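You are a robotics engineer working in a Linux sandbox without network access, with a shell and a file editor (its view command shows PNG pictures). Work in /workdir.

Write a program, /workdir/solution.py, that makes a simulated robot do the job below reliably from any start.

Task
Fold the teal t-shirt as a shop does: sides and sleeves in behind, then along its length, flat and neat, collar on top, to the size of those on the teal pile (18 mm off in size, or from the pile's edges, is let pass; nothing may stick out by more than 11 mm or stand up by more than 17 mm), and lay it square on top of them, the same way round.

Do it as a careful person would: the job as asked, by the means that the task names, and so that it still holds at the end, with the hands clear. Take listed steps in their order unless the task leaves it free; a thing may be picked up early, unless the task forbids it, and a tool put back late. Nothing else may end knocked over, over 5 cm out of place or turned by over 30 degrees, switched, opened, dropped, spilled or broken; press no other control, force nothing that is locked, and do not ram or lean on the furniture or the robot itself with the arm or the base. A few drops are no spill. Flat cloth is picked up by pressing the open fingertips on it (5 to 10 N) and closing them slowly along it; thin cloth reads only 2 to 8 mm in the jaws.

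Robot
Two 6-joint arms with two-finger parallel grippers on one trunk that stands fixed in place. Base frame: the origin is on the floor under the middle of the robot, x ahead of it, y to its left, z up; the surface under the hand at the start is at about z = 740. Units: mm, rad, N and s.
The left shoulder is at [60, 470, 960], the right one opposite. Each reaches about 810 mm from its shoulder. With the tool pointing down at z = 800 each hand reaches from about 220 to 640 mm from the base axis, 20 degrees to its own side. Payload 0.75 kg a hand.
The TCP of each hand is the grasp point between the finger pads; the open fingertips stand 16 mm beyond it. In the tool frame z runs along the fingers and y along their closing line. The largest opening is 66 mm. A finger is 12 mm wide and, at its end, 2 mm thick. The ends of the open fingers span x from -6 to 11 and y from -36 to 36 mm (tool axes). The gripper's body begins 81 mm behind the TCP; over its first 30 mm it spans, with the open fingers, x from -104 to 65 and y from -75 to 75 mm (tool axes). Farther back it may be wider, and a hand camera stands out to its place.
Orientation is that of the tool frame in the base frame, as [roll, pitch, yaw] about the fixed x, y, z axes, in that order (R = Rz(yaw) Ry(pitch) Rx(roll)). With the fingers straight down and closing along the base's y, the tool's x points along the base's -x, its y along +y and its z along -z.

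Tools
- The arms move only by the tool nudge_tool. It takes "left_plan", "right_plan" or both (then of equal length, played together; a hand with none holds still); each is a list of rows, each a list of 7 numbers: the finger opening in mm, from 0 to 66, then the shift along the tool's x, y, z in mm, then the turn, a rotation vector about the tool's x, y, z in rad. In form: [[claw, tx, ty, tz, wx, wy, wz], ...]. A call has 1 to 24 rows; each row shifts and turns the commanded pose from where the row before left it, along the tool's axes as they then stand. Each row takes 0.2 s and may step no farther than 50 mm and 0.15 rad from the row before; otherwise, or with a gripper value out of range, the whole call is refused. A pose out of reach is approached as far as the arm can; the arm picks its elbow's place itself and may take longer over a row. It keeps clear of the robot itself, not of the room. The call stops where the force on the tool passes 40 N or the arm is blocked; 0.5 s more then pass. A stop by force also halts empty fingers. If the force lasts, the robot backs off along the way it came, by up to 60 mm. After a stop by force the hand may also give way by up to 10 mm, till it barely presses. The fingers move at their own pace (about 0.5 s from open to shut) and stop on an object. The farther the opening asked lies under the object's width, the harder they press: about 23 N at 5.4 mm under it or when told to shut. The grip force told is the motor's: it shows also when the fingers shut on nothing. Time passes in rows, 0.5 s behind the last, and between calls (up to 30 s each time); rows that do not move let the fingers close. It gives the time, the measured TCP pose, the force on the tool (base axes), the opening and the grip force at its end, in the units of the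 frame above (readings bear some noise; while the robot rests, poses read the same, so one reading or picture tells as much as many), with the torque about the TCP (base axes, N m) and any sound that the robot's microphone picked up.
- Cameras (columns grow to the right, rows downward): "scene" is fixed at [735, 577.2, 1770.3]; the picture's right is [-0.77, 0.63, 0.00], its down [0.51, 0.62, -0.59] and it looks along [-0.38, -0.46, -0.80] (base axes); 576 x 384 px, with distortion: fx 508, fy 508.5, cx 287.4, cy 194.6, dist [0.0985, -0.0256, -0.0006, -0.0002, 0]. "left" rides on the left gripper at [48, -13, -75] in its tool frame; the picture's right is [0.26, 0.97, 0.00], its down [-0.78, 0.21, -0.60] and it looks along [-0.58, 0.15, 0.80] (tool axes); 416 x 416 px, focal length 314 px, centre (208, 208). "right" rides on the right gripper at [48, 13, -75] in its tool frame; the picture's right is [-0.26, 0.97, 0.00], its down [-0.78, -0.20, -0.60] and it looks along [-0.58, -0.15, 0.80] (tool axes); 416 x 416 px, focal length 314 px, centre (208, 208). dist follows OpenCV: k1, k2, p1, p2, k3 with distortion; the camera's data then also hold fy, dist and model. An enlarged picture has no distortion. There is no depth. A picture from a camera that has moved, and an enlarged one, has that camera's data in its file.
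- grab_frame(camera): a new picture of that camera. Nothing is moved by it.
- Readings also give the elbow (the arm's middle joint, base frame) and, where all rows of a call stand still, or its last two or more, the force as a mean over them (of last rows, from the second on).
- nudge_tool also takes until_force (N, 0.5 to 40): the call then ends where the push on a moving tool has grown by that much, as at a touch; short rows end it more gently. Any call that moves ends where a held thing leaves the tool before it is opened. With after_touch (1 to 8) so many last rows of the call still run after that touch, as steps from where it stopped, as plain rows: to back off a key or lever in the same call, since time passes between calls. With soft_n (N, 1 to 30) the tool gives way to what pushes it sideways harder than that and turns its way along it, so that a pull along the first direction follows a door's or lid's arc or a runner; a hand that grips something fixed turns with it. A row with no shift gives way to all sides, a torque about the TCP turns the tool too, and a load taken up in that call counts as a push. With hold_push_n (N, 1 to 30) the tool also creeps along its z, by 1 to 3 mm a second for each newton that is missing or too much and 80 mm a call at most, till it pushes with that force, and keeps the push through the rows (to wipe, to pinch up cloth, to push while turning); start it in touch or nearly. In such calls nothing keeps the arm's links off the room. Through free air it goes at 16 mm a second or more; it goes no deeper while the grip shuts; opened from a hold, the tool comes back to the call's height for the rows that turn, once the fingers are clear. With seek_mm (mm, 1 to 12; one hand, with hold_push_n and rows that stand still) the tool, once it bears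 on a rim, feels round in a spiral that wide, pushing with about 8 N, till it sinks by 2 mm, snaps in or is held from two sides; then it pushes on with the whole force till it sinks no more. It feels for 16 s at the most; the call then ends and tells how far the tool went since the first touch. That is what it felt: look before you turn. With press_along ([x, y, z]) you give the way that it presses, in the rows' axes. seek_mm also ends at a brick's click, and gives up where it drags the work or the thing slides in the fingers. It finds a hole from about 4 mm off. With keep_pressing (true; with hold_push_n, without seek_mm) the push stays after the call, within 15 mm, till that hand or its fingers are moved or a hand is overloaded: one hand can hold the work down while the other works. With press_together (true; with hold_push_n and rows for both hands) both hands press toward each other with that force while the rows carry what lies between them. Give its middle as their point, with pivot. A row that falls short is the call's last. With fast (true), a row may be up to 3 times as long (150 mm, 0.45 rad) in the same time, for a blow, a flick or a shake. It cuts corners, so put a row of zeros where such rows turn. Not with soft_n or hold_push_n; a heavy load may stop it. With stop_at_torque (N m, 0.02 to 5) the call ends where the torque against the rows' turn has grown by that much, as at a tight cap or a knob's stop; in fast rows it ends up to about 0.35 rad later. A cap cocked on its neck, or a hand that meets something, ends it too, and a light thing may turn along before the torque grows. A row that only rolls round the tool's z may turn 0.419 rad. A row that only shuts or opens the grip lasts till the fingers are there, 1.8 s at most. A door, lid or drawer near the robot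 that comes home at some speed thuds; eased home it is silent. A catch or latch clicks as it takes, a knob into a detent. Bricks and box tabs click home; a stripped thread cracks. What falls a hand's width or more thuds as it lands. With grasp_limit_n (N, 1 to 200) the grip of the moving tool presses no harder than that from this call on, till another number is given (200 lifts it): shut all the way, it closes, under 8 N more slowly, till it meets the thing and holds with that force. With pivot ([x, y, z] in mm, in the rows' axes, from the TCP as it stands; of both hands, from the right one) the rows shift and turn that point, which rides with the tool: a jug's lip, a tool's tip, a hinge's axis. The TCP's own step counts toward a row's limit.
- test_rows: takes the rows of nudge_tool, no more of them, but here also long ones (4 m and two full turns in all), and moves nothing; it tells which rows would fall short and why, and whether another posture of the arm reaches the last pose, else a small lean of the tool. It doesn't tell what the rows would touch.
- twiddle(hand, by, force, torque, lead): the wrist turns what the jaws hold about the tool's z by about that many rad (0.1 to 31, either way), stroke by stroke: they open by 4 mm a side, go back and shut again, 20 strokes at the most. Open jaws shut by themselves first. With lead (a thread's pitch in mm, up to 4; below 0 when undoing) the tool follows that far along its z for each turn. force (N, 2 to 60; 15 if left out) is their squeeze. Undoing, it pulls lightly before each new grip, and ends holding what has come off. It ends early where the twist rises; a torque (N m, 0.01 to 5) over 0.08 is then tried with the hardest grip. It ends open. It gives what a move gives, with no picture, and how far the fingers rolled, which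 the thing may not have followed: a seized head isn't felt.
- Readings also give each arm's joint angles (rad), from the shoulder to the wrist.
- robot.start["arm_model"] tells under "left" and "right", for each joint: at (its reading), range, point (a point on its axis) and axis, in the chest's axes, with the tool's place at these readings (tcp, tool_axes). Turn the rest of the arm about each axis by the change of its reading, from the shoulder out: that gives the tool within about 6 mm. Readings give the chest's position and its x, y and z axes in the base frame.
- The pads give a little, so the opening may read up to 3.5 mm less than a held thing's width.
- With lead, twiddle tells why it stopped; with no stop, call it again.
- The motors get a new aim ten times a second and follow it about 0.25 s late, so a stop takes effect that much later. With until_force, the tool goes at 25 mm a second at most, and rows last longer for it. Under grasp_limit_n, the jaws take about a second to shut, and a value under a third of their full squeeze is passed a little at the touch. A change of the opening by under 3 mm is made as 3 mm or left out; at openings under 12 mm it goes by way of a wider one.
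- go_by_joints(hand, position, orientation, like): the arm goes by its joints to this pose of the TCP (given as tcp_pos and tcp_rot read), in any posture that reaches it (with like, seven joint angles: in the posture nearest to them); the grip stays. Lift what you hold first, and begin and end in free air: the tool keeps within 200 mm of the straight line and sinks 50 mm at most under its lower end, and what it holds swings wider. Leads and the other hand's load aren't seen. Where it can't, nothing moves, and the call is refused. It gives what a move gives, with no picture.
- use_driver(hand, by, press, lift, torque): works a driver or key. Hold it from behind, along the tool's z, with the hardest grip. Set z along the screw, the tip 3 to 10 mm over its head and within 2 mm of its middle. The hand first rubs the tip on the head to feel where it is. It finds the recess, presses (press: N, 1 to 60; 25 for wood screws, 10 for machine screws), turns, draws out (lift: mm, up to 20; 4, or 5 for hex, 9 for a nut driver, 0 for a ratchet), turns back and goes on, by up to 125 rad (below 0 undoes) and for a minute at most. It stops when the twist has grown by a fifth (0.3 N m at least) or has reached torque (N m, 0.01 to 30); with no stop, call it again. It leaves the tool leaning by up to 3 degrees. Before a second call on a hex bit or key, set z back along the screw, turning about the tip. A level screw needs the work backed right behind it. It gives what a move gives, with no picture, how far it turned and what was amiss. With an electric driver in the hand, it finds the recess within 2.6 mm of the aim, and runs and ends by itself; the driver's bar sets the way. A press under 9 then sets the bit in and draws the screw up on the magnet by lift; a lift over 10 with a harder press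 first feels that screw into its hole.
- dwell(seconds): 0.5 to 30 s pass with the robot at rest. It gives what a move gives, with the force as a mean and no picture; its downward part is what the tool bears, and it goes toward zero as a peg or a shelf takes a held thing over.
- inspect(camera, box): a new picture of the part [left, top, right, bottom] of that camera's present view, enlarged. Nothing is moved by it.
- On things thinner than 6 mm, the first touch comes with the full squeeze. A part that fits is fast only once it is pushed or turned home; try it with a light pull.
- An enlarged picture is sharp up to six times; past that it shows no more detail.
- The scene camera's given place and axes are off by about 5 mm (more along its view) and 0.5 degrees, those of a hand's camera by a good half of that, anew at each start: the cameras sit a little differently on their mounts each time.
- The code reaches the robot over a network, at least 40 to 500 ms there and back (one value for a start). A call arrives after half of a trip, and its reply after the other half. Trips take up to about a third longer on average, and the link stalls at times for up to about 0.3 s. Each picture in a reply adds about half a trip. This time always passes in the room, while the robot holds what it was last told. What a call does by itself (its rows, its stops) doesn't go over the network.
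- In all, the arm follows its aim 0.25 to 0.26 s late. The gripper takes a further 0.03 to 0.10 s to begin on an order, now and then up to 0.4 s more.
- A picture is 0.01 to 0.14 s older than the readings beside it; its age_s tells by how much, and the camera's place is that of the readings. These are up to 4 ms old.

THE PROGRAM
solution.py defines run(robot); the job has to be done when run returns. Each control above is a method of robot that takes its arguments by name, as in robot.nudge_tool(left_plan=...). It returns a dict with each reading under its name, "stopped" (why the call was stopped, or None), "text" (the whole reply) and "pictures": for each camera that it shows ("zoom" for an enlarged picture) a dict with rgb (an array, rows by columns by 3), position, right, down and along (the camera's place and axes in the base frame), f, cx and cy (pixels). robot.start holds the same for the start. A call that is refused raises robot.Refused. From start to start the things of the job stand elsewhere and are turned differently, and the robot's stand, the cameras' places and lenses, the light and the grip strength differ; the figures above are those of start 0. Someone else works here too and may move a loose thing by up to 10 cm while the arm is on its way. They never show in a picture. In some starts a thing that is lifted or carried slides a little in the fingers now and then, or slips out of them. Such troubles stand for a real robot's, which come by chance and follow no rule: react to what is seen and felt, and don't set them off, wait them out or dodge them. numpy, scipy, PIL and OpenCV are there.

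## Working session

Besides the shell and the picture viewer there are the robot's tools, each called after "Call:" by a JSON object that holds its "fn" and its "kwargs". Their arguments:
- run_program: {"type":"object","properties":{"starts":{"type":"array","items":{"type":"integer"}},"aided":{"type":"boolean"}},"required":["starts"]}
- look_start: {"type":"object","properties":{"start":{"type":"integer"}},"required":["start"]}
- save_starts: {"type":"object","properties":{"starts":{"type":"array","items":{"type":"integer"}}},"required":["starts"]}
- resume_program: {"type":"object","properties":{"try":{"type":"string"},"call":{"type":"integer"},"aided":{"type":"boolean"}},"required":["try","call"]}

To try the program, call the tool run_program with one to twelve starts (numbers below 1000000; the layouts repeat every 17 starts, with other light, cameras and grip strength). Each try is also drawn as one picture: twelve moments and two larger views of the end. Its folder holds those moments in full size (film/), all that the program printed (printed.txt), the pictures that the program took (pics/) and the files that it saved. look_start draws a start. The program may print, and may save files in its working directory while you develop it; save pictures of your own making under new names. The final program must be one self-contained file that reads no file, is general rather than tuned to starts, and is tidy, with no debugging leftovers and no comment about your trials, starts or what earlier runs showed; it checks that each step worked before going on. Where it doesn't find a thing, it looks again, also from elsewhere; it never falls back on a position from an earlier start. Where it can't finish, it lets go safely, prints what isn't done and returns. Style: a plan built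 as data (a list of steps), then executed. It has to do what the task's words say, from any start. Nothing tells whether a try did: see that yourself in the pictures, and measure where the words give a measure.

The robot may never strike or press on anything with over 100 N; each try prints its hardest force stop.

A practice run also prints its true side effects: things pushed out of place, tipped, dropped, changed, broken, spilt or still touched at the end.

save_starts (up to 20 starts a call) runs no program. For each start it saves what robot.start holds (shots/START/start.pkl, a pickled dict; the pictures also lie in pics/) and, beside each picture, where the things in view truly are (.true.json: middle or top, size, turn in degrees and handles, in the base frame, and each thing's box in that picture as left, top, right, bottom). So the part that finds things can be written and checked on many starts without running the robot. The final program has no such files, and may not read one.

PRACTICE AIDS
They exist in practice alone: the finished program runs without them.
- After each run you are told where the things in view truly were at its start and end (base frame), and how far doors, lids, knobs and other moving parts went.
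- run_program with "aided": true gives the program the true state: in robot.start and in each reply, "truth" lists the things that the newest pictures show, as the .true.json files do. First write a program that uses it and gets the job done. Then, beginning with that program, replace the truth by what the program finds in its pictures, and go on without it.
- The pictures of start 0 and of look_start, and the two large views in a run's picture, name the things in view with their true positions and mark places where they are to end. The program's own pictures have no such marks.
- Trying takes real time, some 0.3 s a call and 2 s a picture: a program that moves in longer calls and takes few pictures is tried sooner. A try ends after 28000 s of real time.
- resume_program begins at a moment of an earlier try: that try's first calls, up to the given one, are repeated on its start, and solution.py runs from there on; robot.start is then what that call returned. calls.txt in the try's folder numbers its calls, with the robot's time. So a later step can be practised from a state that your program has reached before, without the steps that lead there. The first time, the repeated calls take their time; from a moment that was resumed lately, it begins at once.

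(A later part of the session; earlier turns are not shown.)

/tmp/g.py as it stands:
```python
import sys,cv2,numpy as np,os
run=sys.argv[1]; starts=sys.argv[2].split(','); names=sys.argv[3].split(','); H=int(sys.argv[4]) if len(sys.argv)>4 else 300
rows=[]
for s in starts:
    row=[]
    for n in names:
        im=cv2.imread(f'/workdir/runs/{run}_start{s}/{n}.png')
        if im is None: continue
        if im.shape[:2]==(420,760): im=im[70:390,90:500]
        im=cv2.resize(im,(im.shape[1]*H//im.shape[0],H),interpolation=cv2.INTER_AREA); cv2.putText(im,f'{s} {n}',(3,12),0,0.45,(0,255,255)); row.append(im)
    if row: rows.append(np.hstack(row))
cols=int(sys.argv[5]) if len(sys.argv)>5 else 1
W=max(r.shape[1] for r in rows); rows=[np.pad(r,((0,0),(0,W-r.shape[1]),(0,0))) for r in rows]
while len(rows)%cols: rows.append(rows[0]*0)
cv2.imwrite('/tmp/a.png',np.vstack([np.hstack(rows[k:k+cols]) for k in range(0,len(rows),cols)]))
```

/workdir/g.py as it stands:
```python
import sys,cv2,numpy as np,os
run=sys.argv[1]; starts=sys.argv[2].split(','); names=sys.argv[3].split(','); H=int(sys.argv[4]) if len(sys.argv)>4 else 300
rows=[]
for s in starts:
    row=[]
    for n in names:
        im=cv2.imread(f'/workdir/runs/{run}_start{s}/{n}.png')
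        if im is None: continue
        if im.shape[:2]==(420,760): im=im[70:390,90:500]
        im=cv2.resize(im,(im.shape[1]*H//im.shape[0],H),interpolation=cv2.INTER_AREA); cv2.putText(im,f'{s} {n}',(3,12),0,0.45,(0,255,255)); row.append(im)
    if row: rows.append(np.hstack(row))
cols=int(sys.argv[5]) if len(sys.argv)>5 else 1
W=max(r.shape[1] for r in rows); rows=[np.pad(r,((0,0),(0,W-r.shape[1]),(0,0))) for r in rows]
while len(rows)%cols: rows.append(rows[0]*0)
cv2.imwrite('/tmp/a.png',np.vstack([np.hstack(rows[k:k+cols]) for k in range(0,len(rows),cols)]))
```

View /tmp/a.png

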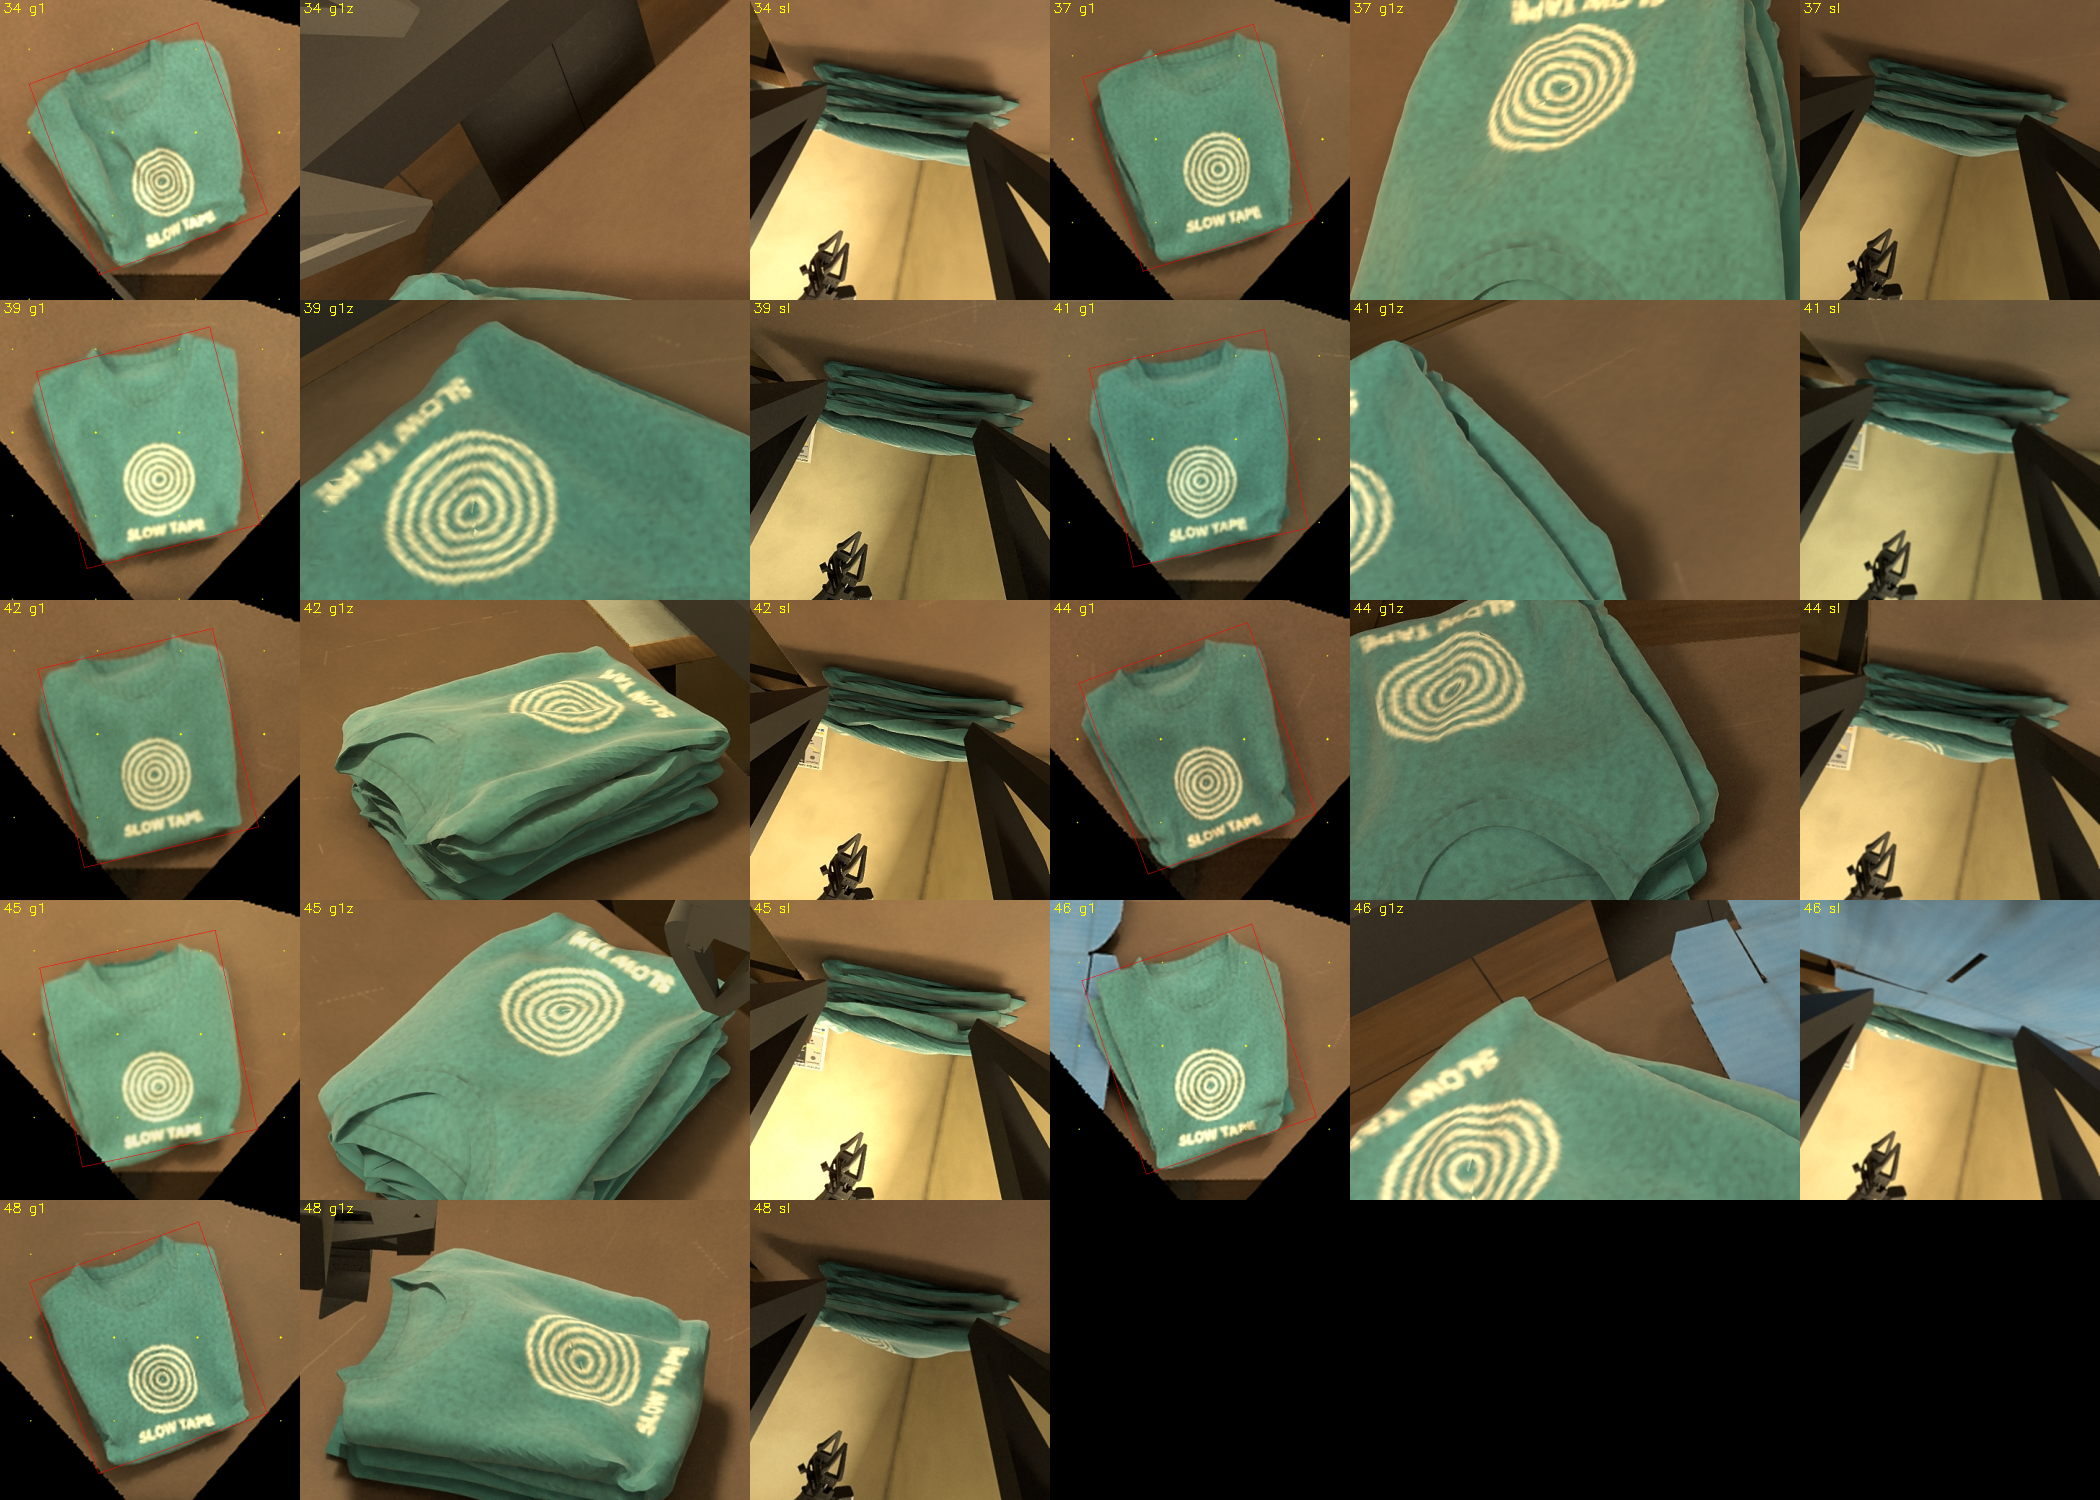

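```bash
cd /workdir; python3 g.py 023 46,50,39,42,35,36 m5,f0,f1,m4 330 1; for s in 46 50; do sed -n '/STEP tuck in the first/,/STEP slide the pile within/p' runs/023_start$s/log.txt | grep -v TRUTH | cut -c1-230; done
```

```text
STEP tuck in the first side and sleeve
TAKE left [260. -57.] -0.1 0 [259.98 -56.79 756.     0.    -0.    -0.1 ]
TAKE right [689. -95.] -0.1 20 [658.38 -96.5  751.15   0.75   0.27   0.35]
 t 150.2   | l [263. -53. 780.] [ 0.01  0.01 -0.1 ] err [ 5. -0.  6.] F [0.2, -0.6, 1.6] gap 40.0 | r [ 648. -101.  769.] [0.73 0.27 0.34] err [-3. -2. -0.] F [-3.1, -2.7, 2.0] gap 40.0
 t 157.4   | l [263. -55. 758.] [ 0.03 -0.01 -0.09] err [ 9. -1.  5.] F [1.1, -0.4, 7.2] gap 5.1 | r [661. -92. 759.] [0.77 0.29 0.34] err [7. 7. 5.] F [-5.5, -3.9, 8.3] gap 3.7
   pinch miss left [3.5 1.8 2.2] gap 5.1
   pinch miss right [3.2 5.  8. ] gap 3.7
PAIR [467.9 -71.3] 410.2 3.062
 t 162.8   | l [ 598.  367. 1129.] [ 0.36 -0.07 -1.42] err [-4. -3.  8.] F [0.4, -1.1, 0.6] gap 4.6 | r [ 658.  -45. 1106.] [ 0.93  0.67 -1.42] err [ 3.  3. -6.] F [-3.7, -2.4, -0.4] gap 3.5
 t 163.6   | l [ 598.  367. 1129.] [ 0.36 -0.07 -1.42] err [-4. -3.  8.] F [0.4, 0.2, 0.3] gap 4.6 | r [ 658.  -45. 1106.] [ 0.93  0.67 -1.42] err [ 3.  3. -6.] F [-3.2, -2.2, -1.0] gap 3.5
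 t 167.7   | l [323. 326. 800.] [ 0.19  0.02 -1.42] err [ 3. -1. 10.] F [-0.9, -0.2, 2.1] gap 4.6 | r [386. -72. 785.] [ 0.22 -0.37 -1.43] err [ 7.  3. -5.] F [1.3, 2.7, 0.4] gap 2.2
 t 168.9   | l [279. 319. 774.] [ 0.03 -0.   -1.42] err [ 6. -2.  8.] F [0.7, -0.4, 0.9] gap 4.4 | r [343. -78. 764.] [ 0.07 -0.39 -1.44] err [11.  4. -1.] F [2.6, 3.8, 2.7] gap 2.2
 t 169.7   | l [272. 320. 766.] [ 0.02 -0.   -1.42] err [ 5. -2.  9.] F [0.6, -0.2, 1.5] gap 4.6 | r [332. -83. 764.] [ 0.07 -0.39 -1.43] err [12.  3. -1.] F [2.6, 4.7, 3.6] gap 2.2
 t 171.1   | l [256. 320. 762.] [ 0.01  0.01 -1.42] err [5. 0. 4.] F [3.0, -1.0, -1.1] gap 43.6 | r [315. -87. 761.] [ 0.06 -0.4  -1.44] err [10.  2. -4.] F [3.4, 4.1, 2.8] gap 44.7
 t 172.4   | l [248. 322. 888.] [ 0.    0.01 -1.42] err [-3.  3.  0.] F [0.8, -0.3, -1.2] gap 43.6 | r [310. -91. 882.] [ 0.05 -0.42 -1.44] err [  5.  -1. -13.] F [-0.5, -0.6, -1.7] gap 44.4
 t 177.8   | l [ 333.  303. 1175.] [-0.01 -0.85  1.3 ] err [-7.  0.  1.] F [-1.8, -0.1, -1.9] gap 65.6 | r [ 343.  -76. 1162.] [-0.02  0.84 -1.32] err [  3.   3. -12.] F [0.8, 0.4, -1.3] gap 66.0
  view 27 left
  view 28 right
 t 179.5   | l [ 469.  302. 1151.] [ 0.23 -0.87  1.17] err [-8. -0.  3.] F [-2.0, 0.0, -1.2] gap 65.6 | r [ 477.  -78. 1145.] [ 0.22  0.87 -1.17] err [ 0.  1. -3.] F [-3.6, -1.4, -1.8] gap 66.0
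  view 29 left
  view 30 right
F0 [290. 114.] [-0.184  0.983] [ 3.  3.  1.  1. -1. -1. -1. -2. -2. -2. -1. -1. -0. -0.  0.  1.  1.  2.  3.  2.] [263. 263. 263. 263. 263. 265. 266. 266. 265.] [-256.  222.] [-93. -89.]
STEP tuck in the second side and sleeve
TAKE left [432. 347.] -1.39 0 [431.98 346.88 756.     0.    -0.    -1.39]
TAKE right [500. -80.] 1.76 0 [499.67 -80.39 756.    -0.     0.     1.76]
 t 185.8   | l [432. 347. 853.] [ 0.02 -0.04 -1.27] err [ 2.  0. 10.] F [-0.4, -0.3, 1.4] gap 39.6 | r [500. -83. 843.] [-0.    0.04  1.62] err [ 4. -1. -1.] F [-5.5, -4.4, -0.1] gap 40.0
 t 187.0   | l [431. 347. 784.] [ 0.01 -0.   -1.38] err [ 2. -1. 11.] F [0.8, 0.7, 0.9] gap 39.6 | r [505. -79. 779.] [0.   0.01 1.74] err [8. 3. 5.] F [1.3, 0.4, 0.1] gap 40.0
 t 188.6 stopped in row 4 (left hand): the force on the tool passed its limit at 40 N (the readings are from after the stop); the commanded pose is now the measured one  | l [436. 344. 763.] [ 0.04 -0.01 -1.37] err [ 9. -5. 14.] F
   RECLOSE
 t 189.9   | l [439. 343. 762.] [ 0.05 -0.02 -1.38] err [ 3. -1.  7.] F [-1.5, 0.0, 8.8] gap 2.0 | r [501. -79. 758.] [0.02 0.03 1.75] err [3. 3. 8.] F [-0.5, -0.2, 4.8] gap 4.2
   pinch miss left [ 7.8 -3.8  5.7] gap 2.0
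   pinch miss right [2.1 2.2 1.8] gap 4.2
 t 191.3   | l [431. 343. 781.] [ 0.01  0.   -1.39] err [2. 1. 7.] F [0.2, 0.8, 1.1] gap 39.8
 t 197.9   | l [433. 341. 763.] [ 0.02  0.   -1.39] err [ 4. -0. 11.] F [0.7, 0.6, 8.3] gap 2.0
   pinch miss left [-0.1  0.2  6.9] gap 2.0
 t 199.3   | l [432. 339. 783.] [ 0.01  0.   -1.39] err [1. 2. 9.] F [1.1, -0.2, 0.9] gap 39.8
 t 206.5   | l [434. 334. 763.] [ 0.02 -0.   -1.39] err [ 4. -1. 13.] F [0.7, 0.0, 8.2] gap 4.8
   pinch miss left [ 0.3 -1.3  6.7] gap 4.8
PAIR [467.9 127.7] 417.7 1.731
 t 208.9   | l [307. 315. 898.] [ 0.02  0.01 -1.4 ] err [-0.  3.  0.] F [2.7, -1.4, -1.0] gap 3.1 | r [ 376. -106.  894.] [0.02 0.02 1.75] err [ 2. -2. -4.] F [3.0, 4.1, -0.7] gap 4.4
 t 211.5   | l [428. 334. 771.] [ 0.02  0.   -1.4 ] err [-5. -1.  5.] F [-2.9, 0.3, 2.3] gap 3.1 | r [498. -80. 771.] [0.03 0.03 1.75] err [-3.  1.  5.] F [-4.9, -4.8, 1.0] gap 4.4
 t 212.3   | l [432. 333. 767.] [ 0.02 -0.   -1.4 ] err [-6. -3.  5.] F [-2.7, -0.6, 4.6] gap 3.1 | r [500. -79. 767.] [0.03 0.03 1.75] err [-3.  3.  5.] F [-5.8, -4.3, 0.4] gap 4.4
 t 213.7   | l [457. 338. 766.] [ 0.02  0.   -1.4 ] err [-5. -3.  4.] F [-3.9, 1.0, 2.3] gap 44.2 | r [525. -75. 767.] [0.06 0.07 1.75] err [-2.  2.  5.] F [-6.2, -4.4, 0.3] gap 44.0
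 t 215.0   | l [456. 340. 885.] [-0.    0.01 -1.4 ] err [-5. -1. -6.] F [-0.2, -0.2, -1.1] gap 44.0 | r [522. -78. 878.] [0.09 0.09 1.75] err [ -4.  -1. -14.] F [0.6, 0.6, -2.1] gap 44.0
 t 220.5   | l [ 475.  303. 1129.] [ 0.19 -0.83  1.06] err [-1. -2. -8.] F [0.7, -0.7, -1.7] gap 66.0 | r [ 477.  -79. 1134.] [ 0.22  0.84 -1.03] err [-2. -1. -4.] F [3.5, 2.9, 1.4] gap 66.0
 t 221.3   | l [ 476.  301. 1139.] [ 0.2  -0.86  1.15] err [-1. -2. -9.] F [0.6, 0.0, -1.6] gap 66.0 | r [ 474.  -79. 1144.] [ 0.23  0.88 -1.15] err [-2. -1. -3.] F [3.3, 1.8, 1.4] gap 66.0
  view 31 left
  view 32 right
 t 223.0   | l [ 342.  305. 1175.] [-0.01 -0.85  1.3 ] err [3. 2. 2.] F [1.3, 1.0, 1.7] gap 66.0 | r [ 340.  -83. 1173.] [ 0.01  0.86 -1.31] err [ 1. -4.  0.] F [2.8, 1.4, 1.3] gap 66.0
  view 33 left
  view 34 right
F1 [ 424. -122.] [-0.138  0.99 ] [178. 176. 177. 176. 169. 167. 167. 166. 169. 170. 170. 170. 171. 170. 170. 170. 170.] [ -0. 477.] [165.  -7.]
STEP slide the pile within reach
STEP tuck in the first side and sleeve
TAKE left [267. -58.] -0.08 0 [267.27 -58.45 756.     0.    -0.    -0.08]
TAKE right [689. -85.] -0.08 30 [648.98 -86.67 751.71   0.7    0.27   0.37]
 t 158.9   | l [269. -49. 776.] [ 0.01  0.02 -0.07] err [3. 6. 2.] F [-2.5, 4.5, 2.1] gap 40.0 | r [642. -95. 770.] [0.68 0.26 0.36] err [-0. -5.  1.] F [-3.5, -2.3, 1.7] gap 39.5
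 t 166.3   | l [269. -61. 759.] [ 0.02 -0.01 -0.07] err [6. 1. 2.] F [0.7, 1.6, 8.7] gap 5.3 | r [653. -82. 761.] [0.71 0.29 0.36] err [11.  3.  7.] F [-3.9, -2.5, 8.0] gap 3.6
   pinch miss left [ 2.3 -2.3  3.1] gap 5.3
   pinch miss right [4.6 4.7 9.9] gap 3.6
PAIR [466.7 -69.3] 394.5 3.098
 t 171.8   | l [ 599.  362. 1124.] [ 0.38 -0.08 -1.43] err [-4. -0.  3.] F [1.5, -1.0, 1.4] gap 4.8 | r [ 657.  -39. 1104.] [ 0.94  0.7  -1.42] err [ 3.  2. -8.] F [-1.5, -0.5, -0.4] gap 3.4
 t 175.9   | l [323. 321. 799.] [ 0.18  0.02 -1.42] err [2. 2. 8.] F [0.2, -0.3, 0.8] gap 4.8 | r [385. -66. 780.] [ 0.22 -0.37 -1.42] err [ 8.  2. -9.] F [1.2, 3.6, -0.9] gap 3.4
 t 177.1   | l [277. 312. 772.] [ 0.02 -0.01 -1.42] err [ 3. -0.  6.] F [0.9, -1.6, 1.4] gap 4.8 | r [344. -75. 761.] [ 0.07 -0.39 -1.43] err [13. -0. -3.] F [3.2, 3.9, 4.2] gap 3.4
 t 177.9   | l [274. 312. 766.] [ 0.02 -0.01 -1.43] err [3. 0. 6.] F [0.9, -0.8, 1.7] gap 5.0 | r [329. -76. 761.] [ 0.07 -0.4  -1.43] err [12. -1. -7.] F [4.3, 3.8, 2.9] gap 3.4
 t 179.4   | l [257. 311. 762.] [ 0.01  0.   -1.43] err [2. 1. 2.] F [2.5, -1.1, -0.4] gap 44.5 | r [313. -79. 761.] [ 0.06 -0.4  -1.43] err [11. -2. -7.] F [3.9, 4.0, 2.2] gap 44.0
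 t 180.9   | l [250. 316. 888.] [-0.    0.01 -1.43] err [-6.  6. -2.] F [0.3, 0.8, -1.3] gap 44.5 | r [308. -80. 883.] [ 0.05 -0.41 -1.43] err [  6.  -3. -15.] F [-0.1, 0.1, -1.8] gap 43.7
 t 186.1   | l [ 332.  306. 1174.] [-0.01 -0.85  1.3 ] err [-7.  3.  1.] F [-1.2, 0.3, -1.1] gap 65.5 | r [ 345.  -76. 1163.] [-0.    0.85 -1.31] err [  5.   2. -11.] F [3.2, 1.9, 0.2] gap 65.8
  view 27 left
  view 28 right
 t 188.0   | l [ 469.  304. 1149.] [ 0.21 -0.87  1.16] err [-7.  1.  1.] F [-3.0, -0.1, -1.8] gap 65.5 | r [ 479.  -82. 1141.] [ 0.22  0.87 -1.17] err [ 2. -3. -7.] F [-3.4, -2.0, -1.2] gap 65.8
  view 29 left
  view 30 right
F0 [294. 114.] [-0.169  0.986] [ 3.  2.  1. -0. -0. -2. -0. -1. -1. -1. -1. -0.  0. -1. -0.  0.  1.  1.  1.  1.] [260. 260. 258. 257. 257. 257. 257. 257. 254.] [-254.  225.] [-93. -82.]
STEP tuck in the second side and sleeve
TAKE left [439. 349.] -1.4 0 [438.76 348.97 756.     0.    -0.    -1.4 ]
TAKE right [500. -79.] 1.74 0 [500.18 -79.06 756.    -0.     0.     1.74]
 t 194.5   | l [437. 350. 852.] [ 0.02 -0.04 -1.29] err [-0.  2.  9.] F [0.1, -0.1, 0.8] gap 39.5 | r [502. -83. 840.] [0.   0.04 1.61] err [ 5. -1. -3.] F [-3.9, -3.6, -0.2] gap 39.8
 t 195.7   | l [437. 352. 783.] [ 0.01 -0.01 -1.4 ] err [1. 2. 9.] F [0.2, 0.7, 1.2] gap 39.5 | r [505. -80. 775.] [0.   0.01 1.73] err [7. 1. 1.] F [-0.2, 0.4, 0.4] gap 39.8
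 t 203.0   | l [438. 348. 762.] [ 0.02 -0.01 -1.4 ] err [ 4. -0. 12.] F [1.7, 0.5, 8.7] gap 0.0 | r [498. -79. 758.] [0.01 0.01 1.74] err [8. 4. 1.] F [-3.0, -3.8, 8.5] gap 4.5
   pinch miss left [-0.8 -0.9  6.3] gap 0.0
   pinch miss right [-1.8  0.2  2.5] gap 4.5
 t 204.4   | l [436. 347. 785.] [ 0.01 -0.01 -1.4 ] err [-0.  3. 11.] F [0.8, -0.1, 1.5] gap 40.0
 t 216.4   | l [439. 342. 764.] [ 0.02 -0.01 -1.4 ] err [ 3.  1. 16.] F [1.6, -0.1, 7.8] gap 5.6
   pinch miss left [ 0.  -1.4  7.7] gap 5.6
PAIR [469.2 131.6] 424.1 1.71
 t 218.8   | l [311. 326. 900.] [ 0.02 -0.01 -1.4 ] err [-3.  4.  2.] F [2.2, -0.8, -0.8] gap 2.0 | r [377. -99. 888.] [-0.01 -0.01  1.74] err [  4.   2. -10.] F [3.1, 4.2, -0.8] gap 4.5
 t 221.5   | l [431. 343. 772.] [ 0.02 -0.01 -1.41] err [-9. -1.  6.] F [-2.3, 0.3, 1.3] gap 2.0 | r [497. -75. 767.] [0.   0.01 1.74] err [-2.  5.  1.] F [-5.1, -3.0, 1.6] gap 4.5
 t 222.3   | l [440. 343. 767.] [ 0.02 -0.01 -1.41] err [-8. -1.  6.] F [-3.8, 1.1, 3.2] gap 2.0 | r [501. -77. 766.] [0.01 0.01 1.74] err [-1.  8.  1.] F [0.5, 0.4, 0.3] gap 4.5
 t 223.7   | l [464. 347. 765.] [ 0.02 -0.02 -1.41] err [-8. -1.  5.] F [-4.4, -0.5, 2.3] gap 44.2 | r [525. -75. 765.] [0.05 0.05 1.74] err [-0.  6. -1.] F [-1.4, -1.1, 0.3] gap 44.0
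 t 225.3   | l [461. 349. 883.] [ 0.   -0.01 -1.41] err [-11.   1.  -7.] F [-0.5, -0.7, -2.2] gap 44.0 | r [526. -77. 879.] [0.1  0.09 1.74] err [  1.   4. -16.] F [3.1, 1.9, -0.4] gap 44.0
 t 230.7   | l [ 470.  306. 1130.] [ 0.2  -0.83  1.06] err [-6.  2. -7.] F [-0.3, -0.2, -1.5] gap 66.1 | r [ 483.  -74. 1126.] [ 0.21  0.83 -1.04] err [  5.   4. -12.] F [3.8, 2.0, 0.0] gap 65.8
 t 231.7   | l [ 470.  304. 1141.] [ 0.21 -0.87  1.16] err [-6.  1. -7.] F [-0.5, -0.1, -1.8] gap 66.1 | r [ 481.  -75. 1137.] [ 0.21  0.86 -1.16] err [  4.   4. -11.] F [3.3, 2.6, 0.7] gap 65.8
  view 31 left
  view 32 right
 t 233.8   | l [ 338.  309. 1175.] [-0.   -0.86  1.3 ] err [-2.  6.  2.] F [2.7, 0.0, 1.8] gap 66.1 | r [ 348.  -79. 1171.] [ 0.    0.85 -1.32] err [ 8.  0. -3.] F [2.2, 2.1, 1.4] gap 65.8
  view 33 left
  view 34 right
F1 [ 426. -122.] [-0.136  0.991] [171. 162. 173. 169. 152. 134. 133. 132. 135. 138. 140. 140. 141. 141. 146. 144. 142.] [ -0. 472.] [166.   3.]
TROUBLE tuck in the second side and sleeve the second side is not tucked in well
STEP start over
 t 236.9   | l [ 336.  308. 1174.] [-0.   -0.86  1.31] err [-3.  6.  1.] F [2.8, 0.8, 1.1] gap 66.1 | r [ 347.  -79. 1170.] [-0.    0.85 -1.32] err [ 7. -0. -3.] F [3.2, 2.0, 1.9] gap 66.1
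 t 238.2   | l [ 333.  309. 1264.] [ 0.   -0.86  1.31] err [-6.  6.  1.] F [-1.8, -0.7, -3.5] gap 66.1 | r [ 341.  -81. 1264.] [-0.    0.86 -1.31] err [ 2. -2.  0.] F [-2.4, -2.0, -2.5] gap 66.1
 t 242.2   | l [ 356.  334. 1063.] [ 0.36 -0.17 -0.43] err [-4.  4.  3.] F [2.3, -1.9, 0.9] gap 66.1 | r [ 362. -326. 1059.] [0.35 0.18 0.43] err [ 2.  4. -2.] F [2.4, 0.4, 1.4] gap 66.1
 t 246.3   | l [ 331.  236. 1172.] [-0.01 -0.85  1.29] err [-9.  5. -1.] F [-1.6, -0.7, -1.5] gap 66.1 | r [ 343. -154. 1172.] [ 0.    0.85 -1.31] err [ 3. -3. -1.] F [-1.8, -1.5, -1.5] gap 66.1
  view 35 left
  view 36 right
 t 248.3   | l [ 466.  233. 1148.] [ 0.21 -0.87  1.16] err [-10.   3.   1.] F [-3.4, 0.8, -0.2] gap 66.1 | r [ 476. -149. 1147.] [ 0.22  0.87 -1.17] err [-1.  2. -1.] F [-2.9, -1.1, -1.8] gap 66.1
  view 37 left
  view 38 right
HOME None [ 493.64324951 -499.01263428    0.49934677][ WARN:0@0.160] global loadsave.cpp:275 findDecoder imread_('/workdir/runs/023_start35/m5.png'): can't open/read file: check file path/integrity
[ WARN:0@0.160] global loadsave.cpp:275 findDecoder imread_('/workdir/runs/023_start35/f0.png'): can't open/read file: check file path/integrity
[ WARN:0@0.160] global loadsave.cpp:275 findDecoder imread_('/workdir/runs/023_start35/f1.png'): can't open/read file: check file path/integrity
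[ WARN:0@0.178] global loadsave.cpp:275 findDecoder imread_('/workdir/runs/023_start36/f0.png'): can't open/read file: check file path/integrity
[ WARN:0@0.179] global loadsave.cpp:275 findDecoder imread_('/workdir/runs/023_start36/f1.png'): can't open/read file: check file path/integrity
```

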